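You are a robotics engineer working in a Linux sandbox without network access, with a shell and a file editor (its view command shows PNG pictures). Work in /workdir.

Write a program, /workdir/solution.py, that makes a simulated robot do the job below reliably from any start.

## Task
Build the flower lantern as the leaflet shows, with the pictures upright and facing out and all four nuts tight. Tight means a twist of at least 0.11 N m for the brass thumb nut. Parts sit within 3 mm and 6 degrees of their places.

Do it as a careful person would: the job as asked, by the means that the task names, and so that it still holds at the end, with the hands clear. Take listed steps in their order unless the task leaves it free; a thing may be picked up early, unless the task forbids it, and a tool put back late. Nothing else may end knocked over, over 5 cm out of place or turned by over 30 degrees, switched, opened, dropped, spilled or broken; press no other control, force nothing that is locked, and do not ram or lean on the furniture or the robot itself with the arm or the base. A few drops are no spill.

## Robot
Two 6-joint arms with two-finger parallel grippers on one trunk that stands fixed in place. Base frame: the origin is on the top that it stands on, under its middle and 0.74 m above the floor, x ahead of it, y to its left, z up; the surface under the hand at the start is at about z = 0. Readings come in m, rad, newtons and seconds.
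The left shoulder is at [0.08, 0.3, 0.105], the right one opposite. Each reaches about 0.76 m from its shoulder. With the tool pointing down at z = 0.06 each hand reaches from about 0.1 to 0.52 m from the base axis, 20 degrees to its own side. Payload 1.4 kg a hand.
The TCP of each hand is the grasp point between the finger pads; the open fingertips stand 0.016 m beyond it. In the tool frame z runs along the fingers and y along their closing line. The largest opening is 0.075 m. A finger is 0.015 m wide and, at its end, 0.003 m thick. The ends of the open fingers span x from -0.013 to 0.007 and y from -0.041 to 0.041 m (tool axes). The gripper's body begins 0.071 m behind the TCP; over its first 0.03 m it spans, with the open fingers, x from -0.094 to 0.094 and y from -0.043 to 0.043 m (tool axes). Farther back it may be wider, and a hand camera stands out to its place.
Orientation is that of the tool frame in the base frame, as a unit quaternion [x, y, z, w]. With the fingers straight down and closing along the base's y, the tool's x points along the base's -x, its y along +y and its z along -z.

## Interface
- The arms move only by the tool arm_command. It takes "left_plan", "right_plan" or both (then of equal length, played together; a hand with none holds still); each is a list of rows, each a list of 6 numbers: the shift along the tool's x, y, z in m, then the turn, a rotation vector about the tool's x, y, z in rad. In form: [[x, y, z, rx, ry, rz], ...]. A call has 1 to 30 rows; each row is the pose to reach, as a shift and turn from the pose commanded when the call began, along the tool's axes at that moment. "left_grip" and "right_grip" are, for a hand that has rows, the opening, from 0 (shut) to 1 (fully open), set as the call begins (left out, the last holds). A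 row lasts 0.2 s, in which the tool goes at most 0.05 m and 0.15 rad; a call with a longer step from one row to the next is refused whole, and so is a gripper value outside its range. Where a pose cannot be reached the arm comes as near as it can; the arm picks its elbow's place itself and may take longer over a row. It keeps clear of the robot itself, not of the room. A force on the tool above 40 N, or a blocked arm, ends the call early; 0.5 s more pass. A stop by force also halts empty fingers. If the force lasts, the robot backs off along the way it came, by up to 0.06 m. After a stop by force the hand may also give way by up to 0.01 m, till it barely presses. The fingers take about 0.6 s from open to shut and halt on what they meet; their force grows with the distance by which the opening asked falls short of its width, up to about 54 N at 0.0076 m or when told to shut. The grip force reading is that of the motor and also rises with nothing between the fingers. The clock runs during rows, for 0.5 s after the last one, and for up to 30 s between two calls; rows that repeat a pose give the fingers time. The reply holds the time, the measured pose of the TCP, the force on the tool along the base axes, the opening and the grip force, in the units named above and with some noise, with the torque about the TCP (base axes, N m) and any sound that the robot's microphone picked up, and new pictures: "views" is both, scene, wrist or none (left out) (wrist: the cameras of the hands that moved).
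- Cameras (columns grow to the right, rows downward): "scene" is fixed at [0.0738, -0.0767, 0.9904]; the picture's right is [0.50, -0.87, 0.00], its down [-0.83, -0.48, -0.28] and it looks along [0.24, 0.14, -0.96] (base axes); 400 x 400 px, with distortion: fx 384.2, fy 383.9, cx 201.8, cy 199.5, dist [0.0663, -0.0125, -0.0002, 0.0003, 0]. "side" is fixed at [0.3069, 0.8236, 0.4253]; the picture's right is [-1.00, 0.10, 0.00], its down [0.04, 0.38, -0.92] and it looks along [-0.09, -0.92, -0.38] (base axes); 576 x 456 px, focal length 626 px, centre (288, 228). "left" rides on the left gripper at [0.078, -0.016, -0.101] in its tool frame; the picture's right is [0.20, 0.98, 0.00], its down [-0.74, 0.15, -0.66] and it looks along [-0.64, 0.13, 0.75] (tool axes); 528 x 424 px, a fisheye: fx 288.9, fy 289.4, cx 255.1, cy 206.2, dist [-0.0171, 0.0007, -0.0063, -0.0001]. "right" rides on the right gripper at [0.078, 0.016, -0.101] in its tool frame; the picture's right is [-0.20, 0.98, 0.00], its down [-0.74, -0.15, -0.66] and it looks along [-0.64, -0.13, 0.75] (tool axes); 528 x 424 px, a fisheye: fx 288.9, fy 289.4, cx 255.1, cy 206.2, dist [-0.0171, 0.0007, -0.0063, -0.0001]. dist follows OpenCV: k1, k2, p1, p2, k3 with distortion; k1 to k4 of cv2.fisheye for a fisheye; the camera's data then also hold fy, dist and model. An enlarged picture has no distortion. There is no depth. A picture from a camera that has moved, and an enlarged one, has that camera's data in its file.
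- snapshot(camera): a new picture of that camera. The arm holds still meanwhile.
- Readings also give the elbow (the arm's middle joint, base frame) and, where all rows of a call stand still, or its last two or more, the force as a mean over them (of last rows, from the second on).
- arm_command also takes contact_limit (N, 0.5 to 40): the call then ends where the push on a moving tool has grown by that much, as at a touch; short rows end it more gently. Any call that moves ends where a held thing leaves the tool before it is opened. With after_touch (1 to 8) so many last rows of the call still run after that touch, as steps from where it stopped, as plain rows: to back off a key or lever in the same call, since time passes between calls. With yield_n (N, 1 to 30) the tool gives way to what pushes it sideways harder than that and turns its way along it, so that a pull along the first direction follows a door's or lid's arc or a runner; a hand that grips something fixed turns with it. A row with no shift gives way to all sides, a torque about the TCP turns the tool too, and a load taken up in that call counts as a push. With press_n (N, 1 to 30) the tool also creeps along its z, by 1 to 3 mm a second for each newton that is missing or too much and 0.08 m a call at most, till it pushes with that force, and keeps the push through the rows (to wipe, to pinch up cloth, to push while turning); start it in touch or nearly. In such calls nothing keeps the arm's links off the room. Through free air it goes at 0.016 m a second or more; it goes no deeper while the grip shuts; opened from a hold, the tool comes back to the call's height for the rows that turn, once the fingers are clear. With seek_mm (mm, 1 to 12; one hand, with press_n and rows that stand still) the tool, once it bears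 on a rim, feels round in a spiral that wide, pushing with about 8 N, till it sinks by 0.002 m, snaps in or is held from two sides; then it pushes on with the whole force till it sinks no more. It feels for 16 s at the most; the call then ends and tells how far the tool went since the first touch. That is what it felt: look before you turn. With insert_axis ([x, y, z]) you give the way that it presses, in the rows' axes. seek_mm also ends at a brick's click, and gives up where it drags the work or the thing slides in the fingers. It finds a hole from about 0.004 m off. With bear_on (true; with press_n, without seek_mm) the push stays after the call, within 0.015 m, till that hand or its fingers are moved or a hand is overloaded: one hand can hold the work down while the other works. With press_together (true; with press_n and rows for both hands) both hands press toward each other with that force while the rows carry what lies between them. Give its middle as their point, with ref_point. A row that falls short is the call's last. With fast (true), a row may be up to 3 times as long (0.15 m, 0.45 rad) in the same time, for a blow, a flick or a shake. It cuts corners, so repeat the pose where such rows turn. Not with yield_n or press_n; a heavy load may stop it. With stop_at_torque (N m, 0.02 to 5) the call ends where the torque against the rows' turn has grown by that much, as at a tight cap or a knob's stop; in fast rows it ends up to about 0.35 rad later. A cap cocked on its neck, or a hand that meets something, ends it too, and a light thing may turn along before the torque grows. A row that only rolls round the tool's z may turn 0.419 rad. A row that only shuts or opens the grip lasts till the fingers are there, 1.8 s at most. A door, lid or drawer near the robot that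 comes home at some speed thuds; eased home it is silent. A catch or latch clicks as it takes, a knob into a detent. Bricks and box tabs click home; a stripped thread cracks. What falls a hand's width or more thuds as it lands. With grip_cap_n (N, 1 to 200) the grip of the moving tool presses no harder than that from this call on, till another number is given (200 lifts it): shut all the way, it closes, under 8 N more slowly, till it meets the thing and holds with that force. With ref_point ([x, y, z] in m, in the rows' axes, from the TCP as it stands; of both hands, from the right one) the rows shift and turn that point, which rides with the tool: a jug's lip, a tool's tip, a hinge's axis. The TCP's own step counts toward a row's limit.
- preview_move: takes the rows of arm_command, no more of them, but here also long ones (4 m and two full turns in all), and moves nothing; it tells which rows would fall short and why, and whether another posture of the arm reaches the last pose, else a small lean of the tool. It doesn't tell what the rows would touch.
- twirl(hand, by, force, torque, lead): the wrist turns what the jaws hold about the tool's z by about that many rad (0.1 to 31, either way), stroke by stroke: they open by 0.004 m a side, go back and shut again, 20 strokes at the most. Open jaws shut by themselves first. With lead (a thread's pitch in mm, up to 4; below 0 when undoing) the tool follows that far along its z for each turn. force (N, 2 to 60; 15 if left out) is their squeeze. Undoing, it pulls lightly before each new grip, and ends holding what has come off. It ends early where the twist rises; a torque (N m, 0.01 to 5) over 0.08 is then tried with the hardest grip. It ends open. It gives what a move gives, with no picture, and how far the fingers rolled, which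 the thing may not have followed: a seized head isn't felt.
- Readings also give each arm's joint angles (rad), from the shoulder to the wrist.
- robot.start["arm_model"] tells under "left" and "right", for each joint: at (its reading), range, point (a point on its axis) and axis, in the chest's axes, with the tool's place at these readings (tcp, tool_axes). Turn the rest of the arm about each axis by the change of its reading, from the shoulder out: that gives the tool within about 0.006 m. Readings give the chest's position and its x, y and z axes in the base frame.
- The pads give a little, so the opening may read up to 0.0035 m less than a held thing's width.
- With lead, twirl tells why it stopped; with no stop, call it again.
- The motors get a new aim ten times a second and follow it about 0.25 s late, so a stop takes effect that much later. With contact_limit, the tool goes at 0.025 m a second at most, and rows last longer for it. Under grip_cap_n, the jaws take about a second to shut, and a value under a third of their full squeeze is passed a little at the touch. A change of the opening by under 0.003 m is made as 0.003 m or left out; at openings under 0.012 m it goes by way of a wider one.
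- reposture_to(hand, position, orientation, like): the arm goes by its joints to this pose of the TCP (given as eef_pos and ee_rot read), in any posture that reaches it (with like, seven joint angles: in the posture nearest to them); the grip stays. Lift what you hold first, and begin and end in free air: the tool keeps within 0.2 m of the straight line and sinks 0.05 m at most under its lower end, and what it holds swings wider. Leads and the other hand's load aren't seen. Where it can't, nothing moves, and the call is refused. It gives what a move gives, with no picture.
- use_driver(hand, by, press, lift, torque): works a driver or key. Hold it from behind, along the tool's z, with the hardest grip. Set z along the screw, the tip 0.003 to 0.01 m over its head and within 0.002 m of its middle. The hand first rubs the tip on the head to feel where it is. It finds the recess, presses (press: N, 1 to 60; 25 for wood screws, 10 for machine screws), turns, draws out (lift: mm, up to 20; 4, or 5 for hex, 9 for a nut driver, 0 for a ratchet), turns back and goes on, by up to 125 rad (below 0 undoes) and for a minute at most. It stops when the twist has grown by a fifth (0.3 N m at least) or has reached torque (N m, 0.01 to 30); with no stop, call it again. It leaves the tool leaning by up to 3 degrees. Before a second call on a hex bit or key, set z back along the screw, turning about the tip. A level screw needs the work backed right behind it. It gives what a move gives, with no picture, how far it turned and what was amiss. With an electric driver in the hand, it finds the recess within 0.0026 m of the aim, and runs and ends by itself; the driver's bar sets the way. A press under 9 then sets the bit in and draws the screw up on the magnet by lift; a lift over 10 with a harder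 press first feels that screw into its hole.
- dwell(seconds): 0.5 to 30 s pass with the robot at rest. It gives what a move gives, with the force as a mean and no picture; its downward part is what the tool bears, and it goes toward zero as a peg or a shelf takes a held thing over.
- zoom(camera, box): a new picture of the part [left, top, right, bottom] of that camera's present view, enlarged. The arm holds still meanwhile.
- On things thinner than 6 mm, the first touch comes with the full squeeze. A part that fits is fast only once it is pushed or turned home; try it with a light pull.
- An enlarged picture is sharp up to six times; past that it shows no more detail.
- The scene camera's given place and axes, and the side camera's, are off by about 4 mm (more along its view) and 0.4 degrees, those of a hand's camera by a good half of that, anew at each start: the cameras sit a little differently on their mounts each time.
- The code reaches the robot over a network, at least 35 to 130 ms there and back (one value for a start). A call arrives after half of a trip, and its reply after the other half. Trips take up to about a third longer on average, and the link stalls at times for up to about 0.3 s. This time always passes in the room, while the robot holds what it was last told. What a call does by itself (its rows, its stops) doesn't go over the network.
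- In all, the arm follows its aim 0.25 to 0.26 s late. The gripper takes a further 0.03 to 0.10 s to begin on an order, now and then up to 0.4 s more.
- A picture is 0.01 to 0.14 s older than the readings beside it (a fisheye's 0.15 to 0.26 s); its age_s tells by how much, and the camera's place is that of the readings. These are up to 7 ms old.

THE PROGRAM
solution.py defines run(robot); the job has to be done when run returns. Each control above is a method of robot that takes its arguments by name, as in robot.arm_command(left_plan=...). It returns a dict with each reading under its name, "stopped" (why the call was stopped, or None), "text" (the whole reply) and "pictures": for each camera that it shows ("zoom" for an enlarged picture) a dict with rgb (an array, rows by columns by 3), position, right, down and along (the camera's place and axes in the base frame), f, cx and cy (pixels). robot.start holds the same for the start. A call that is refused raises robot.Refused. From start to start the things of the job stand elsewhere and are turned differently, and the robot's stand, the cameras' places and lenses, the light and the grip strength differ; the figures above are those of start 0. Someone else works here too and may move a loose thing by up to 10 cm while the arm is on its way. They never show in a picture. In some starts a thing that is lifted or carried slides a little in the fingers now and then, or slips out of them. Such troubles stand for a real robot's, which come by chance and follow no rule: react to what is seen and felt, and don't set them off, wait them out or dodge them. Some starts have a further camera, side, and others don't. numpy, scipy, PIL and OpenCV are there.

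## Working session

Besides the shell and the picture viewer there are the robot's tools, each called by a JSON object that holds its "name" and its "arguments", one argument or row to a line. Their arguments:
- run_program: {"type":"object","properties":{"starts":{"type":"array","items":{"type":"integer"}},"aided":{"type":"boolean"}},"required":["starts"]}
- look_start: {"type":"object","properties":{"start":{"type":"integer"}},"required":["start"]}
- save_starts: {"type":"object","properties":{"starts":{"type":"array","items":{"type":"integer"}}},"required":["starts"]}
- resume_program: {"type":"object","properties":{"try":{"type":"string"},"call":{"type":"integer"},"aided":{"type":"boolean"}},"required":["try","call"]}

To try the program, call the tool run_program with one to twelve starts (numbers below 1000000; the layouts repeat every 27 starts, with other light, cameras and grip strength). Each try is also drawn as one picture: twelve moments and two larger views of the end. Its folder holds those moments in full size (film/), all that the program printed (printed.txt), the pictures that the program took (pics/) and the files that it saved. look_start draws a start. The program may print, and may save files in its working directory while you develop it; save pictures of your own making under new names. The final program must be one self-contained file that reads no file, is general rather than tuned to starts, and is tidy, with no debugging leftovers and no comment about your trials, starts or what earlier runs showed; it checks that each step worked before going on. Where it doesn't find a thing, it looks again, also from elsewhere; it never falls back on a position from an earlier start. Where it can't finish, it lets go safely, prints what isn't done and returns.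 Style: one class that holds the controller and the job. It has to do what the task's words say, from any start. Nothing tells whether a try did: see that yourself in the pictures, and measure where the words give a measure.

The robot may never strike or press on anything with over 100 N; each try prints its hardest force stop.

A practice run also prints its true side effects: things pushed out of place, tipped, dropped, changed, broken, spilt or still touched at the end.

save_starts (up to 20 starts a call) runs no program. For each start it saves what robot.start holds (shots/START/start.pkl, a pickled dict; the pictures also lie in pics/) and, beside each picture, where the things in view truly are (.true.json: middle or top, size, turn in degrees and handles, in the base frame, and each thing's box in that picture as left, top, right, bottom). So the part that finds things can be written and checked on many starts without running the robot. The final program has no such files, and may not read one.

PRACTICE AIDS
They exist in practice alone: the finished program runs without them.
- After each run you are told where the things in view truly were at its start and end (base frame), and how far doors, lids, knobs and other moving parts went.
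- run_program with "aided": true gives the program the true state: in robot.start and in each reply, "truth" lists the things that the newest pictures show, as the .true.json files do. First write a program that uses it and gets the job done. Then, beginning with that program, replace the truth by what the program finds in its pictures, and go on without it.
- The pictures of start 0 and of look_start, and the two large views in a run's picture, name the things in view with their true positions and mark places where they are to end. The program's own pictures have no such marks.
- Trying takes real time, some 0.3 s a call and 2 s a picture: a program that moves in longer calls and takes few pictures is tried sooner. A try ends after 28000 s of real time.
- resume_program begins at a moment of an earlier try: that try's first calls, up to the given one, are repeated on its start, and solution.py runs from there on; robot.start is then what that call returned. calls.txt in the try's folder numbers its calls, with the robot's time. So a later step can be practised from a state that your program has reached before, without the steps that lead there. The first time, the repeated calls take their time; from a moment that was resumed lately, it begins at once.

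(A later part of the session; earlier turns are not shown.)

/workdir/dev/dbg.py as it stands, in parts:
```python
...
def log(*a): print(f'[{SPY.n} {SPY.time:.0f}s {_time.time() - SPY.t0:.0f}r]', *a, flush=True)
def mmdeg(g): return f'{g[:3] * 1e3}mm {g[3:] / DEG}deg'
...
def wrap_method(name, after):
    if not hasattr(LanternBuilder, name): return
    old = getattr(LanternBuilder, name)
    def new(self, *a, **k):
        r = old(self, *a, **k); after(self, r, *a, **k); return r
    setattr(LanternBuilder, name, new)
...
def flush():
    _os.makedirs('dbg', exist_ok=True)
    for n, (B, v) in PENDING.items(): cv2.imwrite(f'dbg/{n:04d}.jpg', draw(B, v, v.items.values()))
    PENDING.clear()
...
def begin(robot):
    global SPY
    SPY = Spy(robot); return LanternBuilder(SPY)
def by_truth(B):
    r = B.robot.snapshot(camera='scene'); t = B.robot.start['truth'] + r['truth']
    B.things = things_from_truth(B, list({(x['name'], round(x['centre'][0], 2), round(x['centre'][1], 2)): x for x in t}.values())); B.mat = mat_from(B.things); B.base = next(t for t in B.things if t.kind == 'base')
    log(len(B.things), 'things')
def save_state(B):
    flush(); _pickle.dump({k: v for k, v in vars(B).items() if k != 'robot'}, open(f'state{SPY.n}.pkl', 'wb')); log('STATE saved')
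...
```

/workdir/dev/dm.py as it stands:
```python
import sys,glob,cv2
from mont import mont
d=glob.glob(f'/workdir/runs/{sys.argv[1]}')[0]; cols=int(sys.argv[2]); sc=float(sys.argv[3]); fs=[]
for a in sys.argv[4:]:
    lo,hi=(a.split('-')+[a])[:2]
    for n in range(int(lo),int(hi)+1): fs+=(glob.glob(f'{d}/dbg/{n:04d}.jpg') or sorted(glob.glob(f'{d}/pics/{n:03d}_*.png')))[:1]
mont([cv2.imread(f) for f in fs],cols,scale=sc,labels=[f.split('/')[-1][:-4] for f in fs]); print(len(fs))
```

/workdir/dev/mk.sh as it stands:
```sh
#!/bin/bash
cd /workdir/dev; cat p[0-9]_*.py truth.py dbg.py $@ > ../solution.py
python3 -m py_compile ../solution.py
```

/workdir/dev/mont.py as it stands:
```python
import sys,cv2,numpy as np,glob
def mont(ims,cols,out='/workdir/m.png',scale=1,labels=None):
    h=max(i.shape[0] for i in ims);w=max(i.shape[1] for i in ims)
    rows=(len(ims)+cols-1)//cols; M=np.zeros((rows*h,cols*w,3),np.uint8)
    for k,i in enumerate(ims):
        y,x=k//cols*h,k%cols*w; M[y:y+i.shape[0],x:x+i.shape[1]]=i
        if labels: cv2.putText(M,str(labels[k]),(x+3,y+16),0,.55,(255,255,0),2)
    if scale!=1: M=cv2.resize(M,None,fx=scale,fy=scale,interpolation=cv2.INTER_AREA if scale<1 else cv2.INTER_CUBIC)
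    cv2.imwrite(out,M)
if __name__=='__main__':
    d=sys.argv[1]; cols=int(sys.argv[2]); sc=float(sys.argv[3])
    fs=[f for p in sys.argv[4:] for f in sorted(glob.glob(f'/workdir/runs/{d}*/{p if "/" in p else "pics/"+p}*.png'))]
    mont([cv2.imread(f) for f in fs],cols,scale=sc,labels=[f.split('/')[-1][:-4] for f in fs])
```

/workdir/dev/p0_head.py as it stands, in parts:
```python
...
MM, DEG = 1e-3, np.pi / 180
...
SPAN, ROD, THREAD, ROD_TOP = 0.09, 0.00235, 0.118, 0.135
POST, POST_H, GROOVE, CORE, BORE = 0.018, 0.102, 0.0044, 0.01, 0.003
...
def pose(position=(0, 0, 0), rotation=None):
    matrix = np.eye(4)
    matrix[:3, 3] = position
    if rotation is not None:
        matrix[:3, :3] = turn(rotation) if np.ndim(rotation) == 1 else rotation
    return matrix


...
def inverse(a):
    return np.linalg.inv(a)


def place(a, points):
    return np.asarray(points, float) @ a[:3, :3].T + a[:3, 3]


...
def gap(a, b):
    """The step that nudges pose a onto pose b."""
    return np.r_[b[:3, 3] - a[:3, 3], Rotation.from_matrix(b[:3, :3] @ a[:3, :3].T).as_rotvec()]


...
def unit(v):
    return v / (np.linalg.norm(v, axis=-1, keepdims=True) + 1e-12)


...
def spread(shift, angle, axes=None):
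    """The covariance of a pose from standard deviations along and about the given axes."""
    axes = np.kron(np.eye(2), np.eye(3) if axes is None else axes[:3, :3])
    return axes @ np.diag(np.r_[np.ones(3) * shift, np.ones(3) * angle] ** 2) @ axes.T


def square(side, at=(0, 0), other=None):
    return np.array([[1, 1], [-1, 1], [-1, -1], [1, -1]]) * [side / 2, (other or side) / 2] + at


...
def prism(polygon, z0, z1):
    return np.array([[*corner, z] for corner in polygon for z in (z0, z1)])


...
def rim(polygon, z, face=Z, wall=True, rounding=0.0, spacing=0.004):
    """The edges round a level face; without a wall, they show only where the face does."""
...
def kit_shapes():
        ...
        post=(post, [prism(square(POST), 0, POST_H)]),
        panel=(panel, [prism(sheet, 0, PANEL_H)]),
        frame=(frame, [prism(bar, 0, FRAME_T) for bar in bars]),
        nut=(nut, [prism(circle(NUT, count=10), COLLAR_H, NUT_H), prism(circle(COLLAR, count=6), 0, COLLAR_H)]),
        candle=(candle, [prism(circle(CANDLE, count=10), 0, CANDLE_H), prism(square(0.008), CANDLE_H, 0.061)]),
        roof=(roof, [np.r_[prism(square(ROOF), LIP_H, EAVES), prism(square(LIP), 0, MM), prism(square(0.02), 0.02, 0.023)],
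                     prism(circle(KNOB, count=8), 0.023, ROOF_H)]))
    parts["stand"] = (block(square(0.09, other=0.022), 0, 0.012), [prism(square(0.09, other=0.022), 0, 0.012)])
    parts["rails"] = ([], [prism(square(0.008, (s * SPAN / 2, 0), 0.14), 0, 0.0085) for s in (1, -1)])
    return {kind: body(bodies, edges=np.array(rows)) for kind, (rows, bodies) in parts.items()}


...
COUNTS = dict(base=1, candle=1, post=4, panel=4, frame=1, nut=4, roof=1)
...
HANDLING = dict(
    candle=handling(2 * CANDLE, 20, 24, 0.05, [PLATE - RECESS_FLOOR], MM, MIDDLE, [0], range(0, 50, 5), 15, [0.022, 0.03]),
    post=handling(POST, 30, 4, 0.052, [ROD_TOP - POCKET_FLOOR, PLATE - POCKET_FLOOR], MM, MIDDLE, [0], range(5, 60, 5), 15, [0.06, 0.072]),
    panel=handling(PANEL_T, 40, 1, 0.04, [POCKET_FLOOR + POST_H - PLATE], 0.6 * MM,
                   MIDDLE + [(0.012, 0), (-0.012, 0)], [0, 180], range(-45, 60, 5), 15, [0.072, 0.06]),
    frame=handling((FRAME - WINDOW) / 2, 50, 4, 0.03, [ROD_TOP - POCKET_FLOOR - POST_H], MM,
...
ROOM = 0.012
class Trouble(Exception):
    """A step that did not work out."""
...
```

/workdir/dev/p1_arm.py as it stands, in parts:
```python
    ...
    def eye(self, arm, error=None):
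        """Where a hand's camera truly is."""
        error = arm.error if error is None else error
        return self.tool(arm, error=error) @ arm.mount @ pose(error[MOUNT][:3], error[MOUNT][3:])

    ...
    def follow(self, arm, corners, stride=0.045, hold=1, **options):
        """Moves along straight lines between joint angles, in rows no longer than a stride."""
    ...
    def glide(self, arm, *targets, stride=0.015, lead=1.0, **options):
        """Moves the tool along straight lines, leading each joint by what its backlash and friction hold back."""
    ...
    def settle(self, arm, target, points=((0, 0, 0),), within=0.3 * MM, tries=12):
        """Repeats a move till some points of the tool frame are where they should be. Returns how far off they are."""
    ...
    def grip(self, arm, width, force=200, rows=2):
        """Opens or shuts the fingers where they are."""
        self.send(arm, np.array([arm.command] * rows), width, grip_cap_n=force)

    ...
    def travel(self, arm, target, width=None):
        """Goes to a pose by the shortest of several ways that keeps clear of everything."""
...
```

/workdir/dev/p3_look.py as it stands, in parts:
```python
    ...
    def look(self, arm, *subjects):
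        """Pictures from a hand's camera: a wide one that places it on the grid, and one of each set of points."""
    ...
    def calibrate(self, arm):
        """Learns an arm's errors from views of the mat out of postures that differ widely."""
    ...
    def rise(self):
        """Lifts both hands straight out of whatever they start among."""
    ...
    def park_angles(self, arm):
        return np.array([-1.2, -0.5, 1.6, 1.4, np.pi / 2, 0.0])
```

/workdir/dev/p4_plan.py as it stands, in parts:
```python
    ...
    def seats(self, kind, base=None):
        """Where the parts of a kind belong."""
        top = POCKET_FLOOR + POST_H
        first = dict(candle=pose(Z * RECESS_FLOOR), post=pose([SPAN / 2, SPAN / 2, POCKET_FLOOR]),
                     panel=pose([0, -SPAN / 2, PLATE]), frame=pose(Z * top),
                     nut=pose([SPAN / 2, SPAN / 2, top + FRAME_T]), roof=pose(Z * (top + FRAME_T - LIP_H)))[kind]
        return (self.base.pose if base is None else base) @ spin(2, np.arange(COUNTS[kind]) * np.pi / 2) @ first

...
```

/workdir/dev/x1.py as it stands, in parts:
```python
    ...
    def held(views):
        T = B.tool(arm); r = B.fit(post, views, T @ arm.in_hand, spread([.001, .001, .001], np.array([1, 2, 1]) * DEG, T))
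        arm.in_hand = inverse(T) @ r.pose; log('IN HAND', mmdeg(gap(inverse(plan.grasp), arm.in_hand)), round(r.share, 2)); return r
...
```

```bash
cd /workdir/dev; cat > p5_job.py <<'EOF'

    # ------------------------------------------------------------------ taking and placing

    def placed(self, kind=None):
        return [thing for thing in self.things if thing.state == "placed" and kind in (None, thing.kind)]

    def move_lantern(self, at):
        self.base.pose = at
        for thing in self.placed():
            thing.pose = at @ thing.on_base

    def refit(self, thing, views, shift=0.003, angle=3 * DEG):
        """Locates a standing thing anew, near where it was. Returns whether it was seen there."""
        fit = self.fit(thing, views, thing.pose, spread([shift, shift, 0.7 * MM], [0.25 * DEG, 0.25 * DEG, angle]))
        if fit.share < 0.45:
            return False
        if thing is self.base:
            self.move_lantern(fit.pose)
        else:
            thing.pose, thing.on_base = fit.pose, inverse(self.base.pose) @ fit.pose
        return True

    def holds(self, arm):
        return arm.held is not None and arm.opening > HANDLING[arm.held.kind].width * 0.8 - MM

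    def held_pose(self, arm):
        return self.tool(arm) @ arm.in_hand

    def refit_held(self, arm, views):
        """Measures how the held thing lies in the fingers."""
        if not self.holds(arm):
            raise Trouble(f"the {arm.held.kind} has left the fingers")
        tool = self.tool(arm)
        lever = np.eye(6)
        lever[:3, 3:] = np.cross(self.held_pose(arm)[:3, 3] - place(tool, Z * 0.005), np.eye(3))
        prior = lever @ spread([0.001, 0.0005, 0.001], np.array([0.7, 1.5, 0.7]) * DEG, tool) @ lever.T
        fit = self.fit(arm.held, views, self.held_pose(arm), prior)
        arm.in_hand = inverse(tool) @ fit.pose
        return fit

    def take(self, arm, thing, grasp):
        """Comes down on a thing, located once more from close by, and grips it."""
        how, before = HANDLING[thing.kind], thing.pose
        if not arm.anchored:
            self.calibrate(arm)
        self.travel(arm, pose(Z * how.rise) @ thing.pose @ grasp, how.width + ROOM)
        views = self.look(arm, place(thing.pose, thing.shape.corners))
        if thing.state == "placed":
            self.refit(self.base, views)
        if not self.refit(thing, views, 0.003 if thing.state == "loose" else 0.5 * MM):
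            raise Trouble(f"the {thing.kind} is not where it was")
        target = thing.pose @ grasp
        self.settle(arm, pose(Z * how.rise) @ target, within=0.002)
        self.glide(arm, target, stride=0.008)
        self.settle(arm, target, within=0.6 * MM, tries=5)
        self.grip(arm, 0, how.force, rows=5)
        arm.held, arm.in_hand = thing, inverse(self.tool(arm)) @ thing.pose
        if not self.holds(arm):
            raise Trouble(f"the {thing.kind} was missed")

    def release(self, arm):
        """Opens the fingers and rises from what they held."""
        thing, how = arm.held, HANDLING[arm.held.kind]
        self.grip(arm, how.width + ROOM, rows=3)
        arm.held = None
        self.glide(arm, pose(Z * how.rise) @ self.tool(arm))

    def sight(self, arm, seat):
        """Measures the held part and its seat in the same pictures. Returns the seat's pose."""
        part = arm.held
        corners = place(self.held_pose(arm), part.shape.corners)
        views = self.look(arm, np.r_[corners, corners - Z * 0.015])
        self.refit(self.base, views, 0.002, DEG)
        self.refit_held(arm, views)
        goal = self.base.pose @ seat
        if part.kind == "panel":
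            posts = sorted(self.placed("post"), key=lambda post: np.linalg.norm(post.pose[:3, 3] - goal[:3, 3]))[:2]
            ends = []
            for post in posts:
                self.refit(post, views, 0.4 * MM, DEG)
                inward = max((X, Y, -X, -Y), key=lambda axis: (post.pose[:3, :3] @ axis) @ (goal - post.pose)[:3, 3])
                ends.append(place(post.pose, inward * (CORE + POST) / 4 + Z * POST_H))
            along = (ends[1] - ends[0]) * np.sign((ends[1] - ends[0]) @ goal[:3, 0])
            goal = pose([*np.mean(ends, 0)[:2], goal[2, 3]], Z * np.arctan2(along[1], along[0]))
        return goal

    def lower(self, arm, goal, height, **options):
        self.glide(arm, pose(Z * height) @ goal @ inverse(arm.in_hand), **options)

    def line_up(self, arm, goal, height, within):
        """Brings the foot of the held part straight over its goal."""
        foot = place(arm.in_hand, np.c_[square(np.ptp(arm.held.shape.corners[:, 0]) * 0.7, other=0.002), np.zeros(4)])
        return self.settle(arm, pose(Z * height) @ goal @ inverse(arm.in_hand), foot, within)

    def insert(self, arm, seat):
        """Lowers the held part into its seat, given on the base, trying again wherever it lands on a rim."""
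        how = HANDLING[arm.held.kind]
        self.travel(arm, pose(Z * how.drop) @ self.base.pose @ seat @ inverse(arm.in_hand))
        goal = self.sight(arm, seat)
        for gate in how.gates:
            for attempt in range(8):
                self.lower(arm, goal, gate + 0.003, stride=0.008)
                self.line_up(arm, goal, gate + 0.002, 0.5 * how.play)
                self.lower(arm, goal, gate - 0.006, stride=0.002)
                goal = self.sight(arm, seat)
                if self.held_pose(arm)[2, 3] - goal[2, 3] < gate - 0.0022:
                    break
            else:
                raise Trouble(f"the {arm.held.kind} does not go in")
        return goal
EOF
cat > x3.py <<'EOF'
def _sight(B, goal, arm, seat):
    log('   REL', arm.held.kind, mmdeg(gap(goal, B.held_pose(arm))), 'F', arm.force, 'seat shift', mmdeg(gap(B.base.pose @ seat, goal)) if arm.held.kind == 'panel' else '')
wrap_method('sight', _sight)
wrap_method('line_up', lambda B, r, arm, goal, h, w: log('   lined up', mmdeg(gap(pose(Z * h) @ goal, B.held_pose(arm))), 'bias', arm.bias * 1e3))
wrap_method('take', lambda B, r, arm, t, g: log('TOOK', t.kind, arm.name, 'opening', arm.opening, mmdeg(gap(inverse(g), arm.in_hand))))
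def install(B, thing):
    kind = thing.kind; how = HANDLING[kind]
    free = [i for i in range(COUNTS[kind]) if i not in [t.seat for t in B.placed(kind)]]
    plan = B.plan(thing, B.seats(kind)[free], how.drop); arm = plan.arm
    for other in B.arms.values():
        if other is not arm and abs(other.q - B.park_angles(other)).max() > .1: B.travel(other, B.tool(other, B.park_angles(other)))
    thing.pose = plan.start; seat = inverse(B.base.pose) @ plan.end
    B.take(arm, thing, plan.grasp); thing.state = 'held'
    B.glide(arm, pose(Z * .025) @ B.tool(arm))
    if kind != 'post': save_state(B)
    goal = B.insert(arm, seat)
    B.lower(arm, goal, -.002, stride=.008); goal = B.sight(arm, seat)
    if kind == 'post':
        out = unit((goal - B.base.pose)[:3, 3] * [1, 1, 0]); B.lower(arm, pose(out * .002) @ goal, 0, stride=.001); B.sight(arm, seat)
    thing.pose = B.held_pose(arm); thing.on_base = inverse(B.base.pose) @ thing.pose; thing.state = 'placed'; thing.seat = free[plan.seat]
    B.release(arm)
    views = B.look(arm, place(thing.pose, thing.shape.corners)); B.refit(B.base, views); ok = B.refit(thing, views, .001)
    log('PLACED', kind, ok, mmdeg(gap(seat, thing.on_base)), 'seat', seat[:2, 3]); save_state(B)
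def run(robot):
    B = begin(robot); B.rise()
    for a in B.arms.values(): B.follow(a, [B.park_angles(a)])
    by_truth(B)
    try:
        for kind, n in (('candle', 1), ('post', 4), ('panel', 1)):
            for t in sorted((t for t in B.things if t.kind == kind), key=lambda t: t.pose[0, 3])[:n]: install(B, t)
    finally: flush()
EOF
./mk.sh x3.py
```

```text
(no output)
```

{"name": "run_program", "arguments": {
  "starts": [3,8],
  "aided": true
}}

```text
start 3: the program crashed; ended at 15 s after 7 calls; force stops 0; side effects: none; picture: runs/013_start3/film.png
truly, at the start (base frame, m): lantern base middle [0.315, 0.1, 0.077], turned -90.0 degrees; battery candle middle [0.344, -0.179, 0.04], turned -77.0 degrees; grooved corner post middle [0.219, 0.225, 0.06], turned -90.0 degrees; grooved corner post middle [0.283, 0.225, 0.06], turned -90.0 degrees; grooved corner post middle [0.347, 0.225, 0.06], turned -90.0 degrees; grooved corner post middle [0.411, 0.225, 0.06], turned -90.0 degrees; flower panel middle [0.222, 0.325, 0.056], turned -90.0 degrees; flower panel middle [0.286, 0.325, 0.056], turned -90.0 degrees; flower panel middle [0.35, 0.325, 0.056], turned -90.0 degrees; flower panel middle [0.414, 0.325, 0.056], turned -90.0 degrees; lantern top frame middle [0.375, -0.06, 0.022], turned -90.0 degrees; lantern roof middle [0.099, -0.082, 0.021], turned -75.0 degrees; brass thumb nut middle [0.422, 0.052, 0.016], turned -63.0 degrees; brass thumb nut middle [0.24, -0.116, 0.016], turned 104.0 degrees; brass thumb nut middle [0.229, 0.04, 0.016], turned 89.0 degrees; brass thumb nut middle [0.224, -0.065, 0.016], turned -143.0 degrees
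truly, at the end (base frame, m): lantern base middle [0.315, 0.1, 0.077], turned -90.0 degrees; battery candle middle [0.344, -0.179, 0.04], turned -77.0 degrees; grooved corner post middle [0.219, 0.225, 0.06], turned -90.0 degrees; grooved corner post middle [0.283, 0.225, 0.06], turned -90.0 degrees; grooved corner post middle [0.347, 0.225, 0.06], turned -90.0 degrees; grooved corner post middle [0.411, 0.225, 0.06], turned -90.0 degrees; flower panel middle [0.222, 0.325, 0.056], turned -90.0 degrees; flower panel middle [0.286, 0.325, 0.056], turned -90.0 degrees; flower panel middle [0.35, 0.325, 0.056], turned -90.0 degrees; flower panel middle [0.414, 0.325, 0.056], turned -90.0 degrees; lantern top frame middle [0.375, -0.06, 0.022], turned -90.0 degrees; lantern roof middle [0.099, -0.082, 0.021], turned -75.0 degrees; brass thumb nut middle [0.422, 0.052, 0.016], turned -63.0 degrees; brass thumb nut middle [0.24, -0.116, 0.016], turned 104.0 degrees; brass thumb nut middle [0.229, 0.04, 0.016], turned 89.0 degrees; brass thumb nut middle [0.224, -0.065, 0.016], turned -143.0 degrees
[5 0s 6r]    TEXT taken
[5 0s 6r] 21 things
Traceback (most recent call last):
  File "solution.py", line 1201, in run
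    for t in sorted((t for t in B.things if t.kind == kind), key=lambda t: t.pose[0, 3])[:n]: install(B, t)
                                                                                              ~~~~~~~^^^^^^
  File "solution.py", line 1184, in install
    B.take(arm, thing, plan.grasp); thing.state = 'held'
    ~~~~~~^^^^^^^^^^^^^^^^^^^^^^^^
  File "solution.py", line 1125, in new
    r = old(self, *a, **k); after(self, r, *a, **k); return r
  File "solution.py", line 1003, in take
    self.calibrate(arm)
    ~~~~~~~~~~~~~~^^^^^
  File "solution.py", line 1125, in new
    r = old(self, *a, **k); after(self, r, *a, **k); return r
  File "solution.py", line 893, in calibrate
    self.look(arm)
    ~~~~~~~~~^^^^^
  File "solution.py", line 828, in look
    fit = self.anchor(arm, wide, fit)
  File "solution.py", line 1125, in new
    r = old(self, *a, **k); after(self, r, *a, **k); return r
  File "solution.py", line 845, in anchor
    trace = self.outline(view, edges, at)
  File "solution.py", line 688, in outline
    points, along, face_a, face_b = place(at, edges[:, :3]), *(edges[:, i:i + 3] @ axes for i in (3, 6, 9))
                                              ~~~~~^^^^^^^
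IndexError: too many indices for array: array is 1-dimensional, but 2 were indexed

start 8: the program crashed; ended at 14 s after 7 calls; force stops 0; side effects: none; picture: runs/013_start8/film.png
truly, at the start (base frame, m): lantern base middle [0.367, -0.249, 0.077], turned -93.0 degrees; battery candle middle [0.36, -0.505, 0.04], turned 123.0 degrees; grooved corner post middle [0.271, -0.12, 0.06], turned -91.0 degrees; grooved corner post middle [0.335, -0.121, 0.06], turned -91.0 degrees; grooved corner post middle [0.399, -0.122, 0.06], turned -91.0 degrees; grooved corner post middle [0.463, -0.123, 0.06], turned -91.0 degrees; flower panel middle [0.275, -0.02, 0.056], turned -91.0 degrees; flower panel middle [0.339, -0.021, 0.056], turned -91.0 degrees; flower panel middle [0.403, -0.022, 0.056], turned -91.0 degrees; flower panel middle [0.467, -0.023, 0.056], turned -91.0 degrees; lantern top frame middle [0.453, -0.398, 0.022], turned -95.0 degrees; lantern roof middle [0.257, -0.57, 0.027], turned 24.0 degrees; brass thumb nut middle [0.477, -0.299, 0.016], turned -75.0 degrees; brass thumb nut middle [0.328, -0.435, 0.016], turned -109.0 degrees; brass thumb nut middle [0.285, -0.352, 0.016], turned 59.0 degrees; brass thumb nut middle [0.227, -0.447, 0.016], turned -155.0 degrees
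truly, at the end (base frame, m): lantern base middle [0.367, -0.249, 0.077], turned -93.0 degrees; battery candle middle [0.36, -0.505, 0.04], turned 123.0 degrees; grooved corner post middle [0.271, -0.12, 0.06], turned -91.0 degrees; grooved corner post middle [0.335, -0.121, 0.06], turned -91.0 degrees; grooved corner post middle [0.399, -0.122, 0.06], turned -91.0 degrees; grooved corner post middle [0.463, -0.123, 0.06], turned -91.0 degrees; flower panel middle [0.275, -0.02, 0.056], turned -91.0 degrees; flower panel middle [0.339, -0.021, 0.056], turned -91.0 degrees; flower panel middle [0.403, -0.022, 0.056], turned -91.0 degrees; flower panel middle [0.467, -0.023, 0.056], turned -91.0 degrees; lantern top frame middle [0.453, -0.398, 0.022], turned -95.0 degrees; lantern roof middle [0.257, -0.57, 0.027], turned 24.0 degrees; brass thumb nut middle [0.477, -0.299, 0.016], turned -75.0 degrees; brass thumb nut middle [0.328, -0.435, 0.016], turned -109.0 degrees; brass thumb nut middle [0.285, -0.352, 0.016], turned 59.0 degrees; brass thumb nut middle [0.227, -0.447, 0.016], turned -155.0 degrees
[5 0s 6r]    TEXT taken
[5 0s 6r] 21 things
Traceback (most recent call last):
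  File "solution.py", line 1201, in run
    for t in sorted((t for t in B.things if t.kind == kind), key=lambda t: t.pose[0, 3])[:n]: install(B, t)
                                                                                              ~~~~~~~^^^^^^
  File "solution.py", line 1184, in install
    B.take(arm, thing, plan.grasp); thing.state = 'held'
    ~~~~~~^^^^^^^^^^^^^^^^^^^^^^^^
  File "solution.py", line 1125, in new
    r = old(self, *a, **k); after(self, r, *a, **k); return r
  File "solution.py", line 1003, in take
    self.calibrate(arm)
    ~~~~~~~~~~~~~~^^^^^
  File "solution.py", line 1125, in new
    r = old(self, *a, **k); after(self, r, *a, **k); return r
  File "solution.py", line 893, in calibrate
    self.look(arm)
    ~~~~~~~~~^^^^^
  File "solution.py", line 828, in look
    fit = self.anchor(arm, wide, fit)
  File "solution.py", line 1125, in new
    r = old(self, *a, **k); after(self, r, *a, **k); return r
  File "solution.py", line 845, in anchor
    trace = self.outline(view, edges, at)
  File "solution.py", line 688, in outline
    points, along, face_a, face_b = place(at, edges[:, :3]), *(edges[:, i:i + 3] @ axes for i in (3, 6, 9))
                                              ~~~~~^^^^^^^
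IndexError: too many indices for array: array is 1-dimensional, but 2 were indexed
```

```bash
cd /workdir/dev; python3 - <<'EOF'
s=open('p0_head.py').read()
s=s.replace("""    parts["rails"] = ([], [prism(square(0.008, (s * SPAN / 2, 0), 0.14), 0, 0.0085) for s in (1, -1)])
""","""    rails = [square(0.008, (s * SPAN / 2, 0), 0.14) for s in (1, -1)]
    parts["rails"] = (rim(rails[0], 0.009) + rim(rails[1], 0.009), [prism(rail, 0, 0.0085) for rail in rails])
""")
open('p0_head.py','w').write(s)
EOF
./mk.sh x3.py
```

```text
(no output)
```

{"name": "run_program", "arguments": {
  "starts": [3,8],
  "aided": true
}}

```text
start 3: the program ran to its end; ended at 301 s after 249 calls; force stops 0; side effects: none; picture: runs/014_start3/film.png
truly, at the start (base frame, m): lantern base middle [0.315, 0.1, 0.077], turned -90.0 degrees; battery candle middle [0.344, -0.179, 0.04], turned -77.0 degrees; grooved corner post middle [0.219, 0.225, 0.06], turned -90.0 degrees; grooved corner post middle [0.283, 0.225, 0.06], turned -90.0 degrees; grooved corner post middle [0.347, 0.225, 0.06], turned -90.0 degrees; grooved corner post middle [0.411, 0.225, 0.06], turned -90.0 degrees; flower panel middle [0.222, 0.325, 0.056], turned -90.0 degrees; flower panel middle [0.286, 0.325, 0.056], turned -90.0 degrees; flower panel middle [0.35, 0.325, 0.056], turned -90.0 degrees; flower panel middle [0.414, 0.325, 0.056], turned -90.0 degrees; lantern top frame middle [0.375, -0.06, 0.022], turned -90.0 degrees; lantern roof middle [0.099, -0.082, 0.021], turned -75.0 degrees; brass thumb nut middle [0.422, 0.052, 0.016], turned -63.0 degrees; brass thumb nut middle [0.24, -0.116, 0.016], turned 104.0 degrees; brass thumb nut middle [0.229, 0.04, 0.016],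 turned 89.0 degrees; brass thumb nut middle [0.224, -0.065, 0.016], turned -143.0 degrees
truly, at the end (base frame, m): lantern base middle [0.315, 0.1, 0.077], turned -90.0 degrees; battery candle middle [0.315, 0.099, 0.056], turned -59.0 degrees; grooved corner post middle [0.27, 0.055, 0.076], turned -91.0 degrees; grooved corner post middle [0.36, 0.146, 0.076], turned -91.0 degrees; grooved corner post middle [0.27, 0.145, 0.076], turned -90.0 degrees; grooved corner post middle [0.36, 0.055, 0.076], turned -90.0 degrees; flower panel middle [0.315, 0.145, 0.079], turned -178.0 degrees; flower panel middle [0.287, 0.325, 0.056], turned -90.0 degrees; flower panel middle [0.351, 0.325, 0.056], turned -90.0 degrees; flower panel middle [0.415, 0.325, 0.056], turned -90.0 degrees; lantern top frame middle [0.375, -0.06, 0.022], turned -90.0 degrees; lantern roof middle [0.099, -0.082, 0.021], turned -75.0 degrees; brass thumb nut middle [0.422, 0.052, 0.016], turned -63.0 degrees; brass thumb nut middle [0.24, -0.116, 0.016], turned 104.0 degrees; brass thumb nut middle [0.229, 0.04, 0.016], turned 88.0 degrees; brass thumb nut middle [0.224, -0.065, 0.016], turned -143.0 degrees
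4]
[166 210s 406r]    REL post [-0.55 -0.71  0.3 ]mm [-0.09  0.58 -0.43]deg F [ 0.1 -0.2  3.1] seat shift 
[169 212s 415r]    REL post [-0.87 -0.84  0.52]mm [-0.32 -0.09 -0.36]deg F [ 0.4  1.2  2.8] seat shift 
[172 214s 424r]    REL post [-0.82 -0.84  0.63]mm [-0.28 -0.13 -0.23]deg F [-0.1 -0.4  2.1] seat shift 
[176 218s 432r] PLACED post True [ 0.59 -0.43  0.85]mm [ 0.17  0.09  0.18]deg seat [-0.04 -0.05]
[176 218s 432r] STATE saved
[184 229s 447r] TOOK post left opening 0.0176 [ 0.36  0.42 -0.76]mm [-0.04  0.03 -0.01]deg
[188 233s 459r]    REL post [   1.3     2.71  125.12]mm [ 0.18 -0.13 -0.23]deg F [ 0.   0.6 -0.5] seat shift 
[192 238s 467r]    lined up [-0.04  0.1  -0.51]mm [ 0.02  0.06  0.02]deg bias [ 0.67  0.82 -1.21 -0.74 -0.89  0.68]
[195 239s 473r]    REL post [   0.09    0.55  111.46]mm [ 0.2   0.1   0.25]deg F [ 0.5 -0.4  0.2] seat shift 
[196 243s 484r]    lined up [-0.2  -0.17 -1.13]mm [ 0.13  0.15 -0.14]deg bias [ 0.67  0.82 -1.21 -0.74 -0.89  0.68]
[199 245s 493r]    REL post [-1.67 -0.73  0.07]mm [-0.15  0.92 -0.06]deg F [ 0.4  0.3  2.1] seat shift 
[202 247s 503r]    REL post [-1.29 -0.32  0.33]mm [-0.2   0.25 -0.05]deg F [ 1.  -0.2  0.7] seat shift 
[205 249s 513r]    REL post [-1.69 -0.46  0.28]mm [ 0.13  0.64 -0.1 ]deg F [-1.   0.7 -0.5] seat shift 
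[209 253s 520r] PLACED post True [ 0.38 -1.92  0.53]mm [-0.5   0.04 -0.12]deg seat [ 0.05  0.05]
[209 253s 520r] STATE saved
[217 266s 535r] TOOK panel left opening 0.0022 [-0.06 -4.75  0.17]mm [ 0.71 -0.11 -0.36]deg
[218 267s 540r] STATE saved
[221 272s 550r]    REL panel [ -2.98  -0.91 104.33]mm [ 0.75  0.57 -1.03]deg F [-1.8  1.8 -3.4] seat shift [ 0.1  -0.07  0.  ]mm [-0.02 -0.08  0.57]deg
[233 285s 571r]    lined up [-0.1   0.07 -0.21]mm [ 0.09  0.   -0.18]deg bias [-0.64  1.38 -1.54 -0.61 -0.55  2.62]
[236 287s 580r]    REL panel [  2.58   2.06  98.02]mm [-0.23 -2.42 -1.35]deg F [-0.6  0.6  4.2] seat shift [ 0.32 -0.09  0.  ]mm [-0.04 -0.12  0.68]deg
[239 291s 589r]    lined up [ 0.14 -0.15 -0.57]mm [-0.02  0.09  0.03]deg bias [ 0.27 -0.04 -0.82 -1.29 -0.86  1.89]
[242 292s 599r]    REL panel [ 1.83 -0.39 90.06]mm [-0.23 -0.55 -0.33]deg F [ 0.6 -0.4  1.1] seat shift [ 0.17 -0.07  0.  ]mm [-0.03 -0.04  1.11]deg
[245 296s 619r]    REL panel [ 1.09 -0.76  1.93]mm [-0.18 -0.45 -0.46]deg F [ 0.9 -0.8  4. ] seat shift [-0.05  0.12  0.  ]mm [ 0.08 -0.07  1.31]deg
[249 300s 628r] PLACED panel True [ 0.32  0.41  1.52]mm [ 0.61 -0.14  1.28]deg seat [-0.05  0.  ]
[249 300s 628r] STATE saved

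start 8: the program ran to its end; ended at 267 s after 236 calls; force stops 1, the hardest at 54 N; side effects: none; picture: runs/014_start8/film.png
truly, at the start (base frame, m): lantern base middle [0.367, -0.249, 0.077], turned -93.0 degrees; battery candle middle [0.36, -0.505, 0.04], turned 123.0 degrees; grooved corner post middle [0.271, -0.12, 0.06], turned -91.0 degrees; grooved corner post middle [0.335, -0.121, 0.06], turned -91.0 degrees; grooved corner post middle [0.399, -0.122, 0.06], turned -91.0 degrees; grooved corner post middle [0.463, -0.123, 0.06], turned -91.0 degrees; flower panel middle [0.275, -0.02, 0.056], turned -91.0 degrees; flower panel middle [0.339, -0.021, 0.056], turned -91.0 degrees; flower panel middle [0.403, -0.022, 0.056], turned -91.0 degrees; flower panel middle [0.467, -0.023, 0.056], turned -91.0 degrees; lantern top frame middle [0.453, -0.398, 0.022], turned -95.0 degrees; lantern roof middle [0.257, -0.57, 0.027], turned 24.0 degrees; brass thumb nut middle [0.477, -0.299, 0.016], turned -75.0 degrees; brass thumb nut middle [0.328, -0.435, 0.016], turned -109.0 degrees; brass thumb nut middle [0.285, -0.352, 0.016], turned 59.0 degrees; brass thumb nut middle [0.227, -0.447, 0.016], turned -155.0 degrees
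truly, at the end (base frame, m): lantern base middle [0.366, -0.249, 0.077], turned -93.0 degrees; battery candle middle [0.366, -0.249, 0.056], turned -170.0 degrees; grooved corner post middle [0.319, -0.292, 0.076], turned -93.0 degrees; grooved corner post middle [0.41, -0.297, 0.076], turned -93.0 degrees; grooved corner post middle [0.414, -0.206, 0.076], turned -94.0 degrees; grooved corner post middle [0.323, -0.202, 0.076], turned -91.0 degrees; flower panel middle [0.374, -0.2, 0.151], turned 178.0 degrees; flower panel middle [0.341, -0.021, 0.056], turned -91.0 degrees; flower panel middle [0.405, -0.022, 0.056], turned -91.0 degrees; flower panel middle [0.469, -0.023, 0.056], turned -91.0 degrees; lantern top frame middle [0.453, -0.398, 0.022], turned -95.0 degrees; lantern roof middle [0.257, -0.571, 0.027], turned 23.0 degrees; brass thumb nut middle [0.477, -0.3, 0.016], turned -75.0 degrees; brass thumb nut middle [0.328, -0.435, 0.016], turned -109.0 degrees; brass thumb nut middle [0.285, -0.352, 0.016], turned 59.0 degrees; brass thumb nut middle [0.227, -0.447, 0.016], turned -155.0 degrees
0.35]deg F [ 0.   0.3  1.3] seat shift 
[156 183s 354r]    REL post [-0.42  0.35  0.35]mm [ 0.09 -0.19  0.34]deg F [-0.1  0.3  3.2] seat shift 
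[159 185s 362r]    REL post [-0.64  0.64  0.49]mm [-0.13  0.09  0.07]deg F [ 0.1  0.2  0.5] seat shift 
[163 189s 368r] PLACED post True [-0.6  -0.26  0.23]mm [-0.01  0.08 -0.32]deg seat [-0.04 -0.05]
[163 189s 368r] STATE saved
[169 199s 380r] TOOK panel right opening 0.0022 [ 0.81 -0.14 -0.24]mm [ 0.3   0.4  -0.02]deg
[170 200s 385r] STATE saved
[173 205s 397r]    REL panel [   0.92    0.18  104.45]mm [ 0.32 -0.37  0.86]deg F [-0.7 -0.3 -0.3] seat shift [ 0.01  0.68  0.  ]mm [-0.04 -0.08 -0.11]deg
[180 213s 415r]    lined up [ 0.2  -0.31  0.13]mm [ 0.   -0.06  0.03]deg bias [ 1.14 -1.47 -1.2  -0.55  0.96  0.7 ]
[183 214s 423r]    REL panel [ 3.98 -0.27 95.57]mm [-0.2  -2.14  0.71]deg F [ 1.5  0.3  4.3] seat shift [ 0.29  0.73  0.  ]mm [-0.07 -0.09 -0.42]deg
[196 228s 465r]    lined up [ 0.82  0.97  0.13]mm [ 0.17 -0.15  0.03]deg bias [ 1.36 -2.26 -0.46 12.34  8.24  1.21]
[199 230s 474r]    REL panel [ 4.76 -0.3  94.68]mm [-0.12 -1.95 -0.15]deg F [ 2.   2.1  5.6] seat shift [-0.14  0.67  0.  ]mm [-0.07 -0.09 -0.21]deg
[212 244s 515r]    lined up [-0.48  0.73  0.4 ]mm [ 0.09  0.12  0.  ]deg bias [-1.65 -3.23  3.65  5.32 13.53 -7.33]
[215 246s 524r]    REL panel [  2.82   1.05  94.22]mm [ 0.2  -1.72  0.27]deg F [ 1.5  1.5  3.8] seat shift [-0.05  0.65  0.  ]mm [-0.06 -0.07 -0.35]deg
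[226 257s 564r]    lined up [-0.26 -0.24  0.66]mm [-0.06  0.15 -0.18]deg bias [ 0.47 -0.21 -4.95 12.23 22.18 -8.88]
[229 259s 574r]    REL panel [  2.33   0.52  93.68]mm [-0.13 -1.09  0.12]deg F [ 2.1  0.6  2.3] seat shift [-0.11  0.63  0.  ]mm [-0.1  -0.05 -0.34]deg
[232 263s 593r]    REL panel [ 57.37   4.79  64.93]mm [  3.   -15.2   -0.94]deg F [-2.6 -1.4 21.1] seat shift [-0.47  0.84  0.  ]mm [-0.1  -0.23 -0.61]deg
[233 265s 597r] STOPPED arm_command stopped in row 1 (right hand): the force on the tool passed its limit at 54 N (the readings are from after the stop); the commanded pose is now the measured one
[233 265s 597r]    TEXT stops so far: 1, the hardest at 54 N
[233 265s 597r]    TEXT stopped in row 1 (right hand): the force on the tool passed its limit at 54 N (the readings are from after the stop); the commanded pose is now the measured one
[234 266s 600r]    TEXT stops so far: 1, the hardest at 54 N
[236 266s 602r] PLACED panel True [-7.58 56.22 65.1 ]mm [15.32  3.24 -3.31]deg seat [-0.05 -0.  ]
[236 266s 602r] STATE saved
```

```bash
cd /workdir/runs; cut -c1-170 014_start3/printed.txt | sed 's/seat shift $//' | sed -n 1,62p; grep -E "PLACED|TOOK" 014_start8/printed.txt | cut -c1-150
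```

```text
[5 0s 7r]    TEXT taken
[5 0s 7r] 21 things
[7 15s 12r] anchor right True
[19 35s 32r] calibrated right foot [ 0.09 -0.05  0.72]mm [ 0.   -0.73  0.08]deg off [ 0.35  0.19  0.92 -0.79  0.68 -0.08] mount [ 3.29 -0.33 -0.43]mm [ 0.06 -0.11 -0.23]d
[26 45s 44r] TOOK candle right opening 0.0368 [-0.76  0.14 -0.65]mm [ 0.   -0.12  0.01]deg
[27 47s 48r] STATE saved
[30 50s 56r]    REL candle [-0.98  0.38  9.67]mm [-2.02  1.83  0.28]deg F [-0.5 -0.4  0.1] 
[35 56s 70r]    lined up [ 0.13  0.37 -0.73]mm [-0.07  0.09  0.04]deg bias [ 0.21 -4.87  2.43 -1.41  1.4   2.12]
[38 58s 77r]    REL candle [ 1.43  1.28  4.62]mm [ 0.57  0.18 -0.05]deg F [ 2.3  2.6  4. ] 
[41 62s 85r]    lined up [ 0.14  0.01  0.24]mm [ 0.03  0.02 -0.11]deg bias [-0.05 -5.13  3.14 -2.78  2.47  1.35]
[44 64s 92r]    REL candle [ 0.38 -0.11 -0.91]mm [-0.06  0.07 -0.22]deg F [ 1.8  2.6  4.7] 
[47 65s 100r]    REL candle [ 0.88  0.18 -1.02]mm [ 0.2  -0.1  -0.02]deg F [-1.3 -0.3 -0.8] 
[51 69s 108r] PLACED candle True [ 1.   -0.13 -1.  ]mm [ 0.35  0.32 -1.22]deg seat [ 0.  0.]
[51 69s 108r] STATE saved
[59 82s 123r] TOOK post right opening 0.0176 [ 0.13  0.15  0.57]mm [-0.12  0.06 -0.06]deg
[63 86s 135r]    REL post [ -1.44  -2.4  129.11]mm [ 0.35 -0.79 -0.07]deg F [-0.9 -1.7 -2. ] 
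[68 92s 143r]    lined up [ 0.02 -0.53  0.13]mm [-0.04 -0.03  0.06]deg bias [ 1.29 -3.59  1.64 -3.04  0.34  0.86]
[71 94s 151r]    REL post [  1.82  -0.01 118.94]mm [ 0.46 -0.4  -0.24]deg F [ 0.3  0.7  2.2] 
[74 98s 160r]    lined up [ 0.06  0.47 -0.97]mm [-0.11 -0.01 -0.03]deg bias [ 1.22 -5.57  2.99 -3.2   1.21  0.76]
[77 99s 165r]    REL post [   0.46    0.46  110.93]mm [-0.15 -0.14  0.13]deg F [ 1.1  0.7  0.1] 
[79 104s 181r]    lined up [-0.37 -0.03  0.53]mm [ 0.06 -0.11 -0.07]deg bias [ 0.75 -4.07  2.09 -2.59  0.53  0.1 ]
[82 106s 188r]    REL post [ 0.41 -1.02  0.37]mm [-0.28  0.1   0.14]deg F [-1.   0.2  0.3] 
[85 108s 196r]    REL post [ 0.52 -0.01  0.36]mm [ 0.19 -0.11  0.04]deg F [ 0.8  0.3  0.9] 
[88 110s 204r]    REL post [ 0.37 -0.21  0.28]mm [ 0.14 -0.53 -0.15]deg F [ 1.3  1.5  0.5] 
[92 114s 212r] PLACED post True [ 0.42  0.61  0.73]mm [-0.04  0.25 -0.09]deg seat [ 0.04 -0.05]
[92 114s 212r] STATE saved
[95 125s 221r] anchor left True
[107 146s 240r] calibrated left foot [-11.11  -2.47  -1.12]mm [-0.21 -0.59 -0.05]deg off [ 0.32  0.4  -0.   -2.35  1.58 -1.62] mount [-0.92  0.33 -0.46]mm [-0.08 -0.03  0
[114 156s 251r] TOOK post left opening 0.0176 [ 1.44  0.37 -0.07]mm [ 0.17  0.16  0.39]deg
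[118 159s 262r]    REL post [   3.26    0.85  125.98]mm [ 0.38 -0.45  0.03]deg F [ 0.3  0.7 -1. ] 
[120 162s 266r]    lined up [ 0.42  0.08 -1.06]mm [ 0.03  0.06  0.14]deg bias [-1.38  1.52 -2.18 -0.07  0.08  0.36]
[123 164s 272r]    REL post [ -0.29   0.77 112.9 ]mm [ 0.22 -0.22 -0.22]deg F [-2.4  1.6 -3.9] 
[125 169s 288r]    lined up [ 0.06  0.37 -1.07]mm [ 0.14  0.17  0.3 ]deg bias [-1.65  0.1  -1.66 -0.54 -0.7  -0.99]
[128 171s 296r]    REL post [ 0.41 -0.4   0.34]mm [-0.06  0.04 -0.44]deg F [ 0.7 -1.  -0.4] 
[131 172s 303r]    REL post [-0.01 -0.6  -0.08]mm [-0.12  0.48 -0.09]deg F [-0.6  0.8  2.5] 
[134 174s 314r]    REL post [ 0.09  0.11 -0.18]mm [-0.12  0.37 -0.34]deg F [ 1.  -0.8  0.4] 
[138 178s 323r] PLACED post True [-0.44 -0.31  0.11]mm [-0.19  0.05  0.15]deg seat [-0.04  0.04]
[138 178s 323r] STATE saved
[145 188s 336r] TOOK post left opening 0.0176 [-0.1  -0.59 -0.22]mm [ 0.16 -0.07  0.04]deg
[149 192s 349r]    REL post [ -1.85   0.57 127.06]mm [-0.41 -0.1  -0.34]deg F [-0.3 -1.5  1.7] 
[153 197s 356r]    lined up [-0.27 -0.28  0.21]mm [-0.04 -0.04 -0.34]deg bias [-2.33  0.15 -0.4  -2.87 -1.18  0.88]
[156 198s 366r]    REL post [  1.01  -0.03 118.09]mm [-0.72 -0.95  0.25]deg F [-0.5 -0.4  3.3] 
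[159 202s 375r]    lined up [ 0.08 -0.42 -0.27]mm [-0.04  0.13 -0.13]deg bias [-0.73  0.42 -1.03 -2.68  0.01  1.94]
[162 204s 383r]    REL post [  0.53  -0.7  113.96]mm [-0.32 -0.47  0.19]deg F [ 0.3  0.   1.5] 
[163 208s 396r]    lined up [ 0.3  -0.24  0.3 ]mm [-0.07 -0.19 -0.21]deg bias [-0.73  0.42 -1.03 -2.68  0.01  1.94]
[166 210s 406r]    REL post [-0.55 -0.71  0.3 ]mm [-0.09  0.58 -0.43]deg F [ 0.1 -0.2  3.1] 
[169 212s 415r]    REL post [-0.87 -0.84  0.52]mm [-0.32 -0.09 -0.36]deg F [ 0.4  1.2  2.8] 
[172 214s 424r]    REL post [-0.82 -0.84  0.63]mm [-0.28 -0.13 -0.23]deg F [-0.1 -0.4  2.1] 
[176 218s 432r] PLACED post True [ 0.59 -0.43  0.85]mm [ 0.17  0.09  0.18]deg seat [-0.04 -0.05]
[176 218s 432r] STATE saved
[184 229s 447r] TOOK post left opening 0.0176 [ 0.36  0.42 -0.76]mm [-0.04  0.03 -0.01]deg
[188 233s 459r]    REL post [   1.3     2.71  125.12]mm [ 0.18 -0.13 -0.23]deg F [ 0.   0.6 -0.5] 
[192 238s 467r]    lined up [-0.04  0.1  -0.51]mm [ 0.02  0.06  0.02]deg bias [ 0.67  0.82 -1.21 -0.74 -0.89  0.68]
[195 239s 473r]    REL post [   0.09    0.55  111.46]mm [ 0.2   0.1   0.25]deg F [ 0.5 -0.4  0.2] 
[196 243s 484r]    lined up [-0.2  -0.17 -1.13]mm [ 0.13  0.15 -0.14]deg bias [ 0.67  0.82 -1.21 -0.74 -0.89  0.68]
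[199 245s 493r]    REL post [-1.67 -0.73  0.07]mm [-0.15  0.92 -0.06]deg F [ 0.4  0.3  2.1] 
[202 247s 503r]    REL post [-1.29 -0.32  0.33]mm [-0.2   0.25 -0.05]deg F [ 1.  -0.2  0.7] 
[205 249s 513r]    REL post [-1.69 -0.46  0.28]mm [ 0.13  0.64 -0.1 ]deg F [-1.   0.7 -0.5] 
[209 253s 520r] PLACED post True [ 0.38 -1.92  0.53]mm [-0.5   0.04 -0.12]deg seat [ 0.05  0.05]
[209 253s 520r] STATE saved
[217 266s 535r] TOOK panel left opening 0.0022 [-0.06 -4.75  0.17]mm [ 0.71 -0.11 -0.36]deg
[218 267s 540r] STATE saved
[26 44s 43r] TOOK candle right opening 0.0368 [-0.57 -0.04 -0.12]mm [-0.08 -0.25 -0.04]deg
[45 62s 81r] PLACED candle True [ 0.06 -0.99 -0.66]mm [-0.02  0.43  1.41]deg seat [ 0.  0.]
[51 73s 93r] TOOK post right opening 0.0177 [-0.39 -0.46  0.14]mm [ 0.3  -0.14  0.04]deg
[74 96s 152r] PLACED post True [ 0.19 -0.13  0.48]mm [ 0.41 -0.1  -0.2 ]deg seat [ 0.05 -0.04]
[80 105s 163r] TOOK post right opening 0.0177 [-1.4  -0.14 -0.4 ]mm [ 0.11 -0.03 -0.01]deg
[103 126s 218r] PLACED post True [ 0.59  0.47 -0.37]mm [-0.1   0.09 -0.38]deg seat [ 0.05  0.05]
[110 136s 230r] TOOK post right opening 0.0177 [ 0.18 -0.05  0.21]mm [ 0.06  0.06  0.1 ]deg
[133 157s 293r] PLACED post True [-0.45  0.42  0.1 ]mm [ 0.14  0.2   0.2 ]deg seat [-0.04  0.05]
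[138 165s 304r] TOOK post right opening 0.0177 [-0.38 -0.17 -0.54]mm [-0.02  0.05  0.11]deg
[163 189s 368r] PLACED post True [-0.6  -0.26  0.23]mm [-0.01  0.08 -0.32]deg seat [-0.04 -0.05]
[169 199s 380r] TOOK panel right opening 0.0022 [ 0.81 -0.14 -0.24]mm [ 0.3   0.4  -0.02]deg
[236 266s 602r] PLACED panel True [-7.58 56.22 65.1 ]mm [15.32  3.24 -3.31]deg seat [-0.05 -0.  ]
```

```bash
cd /workdir/dev; python3 dm.py 014_start8 4 0.75 165-166 172-173 182-183 229 232
```

```text
8
```

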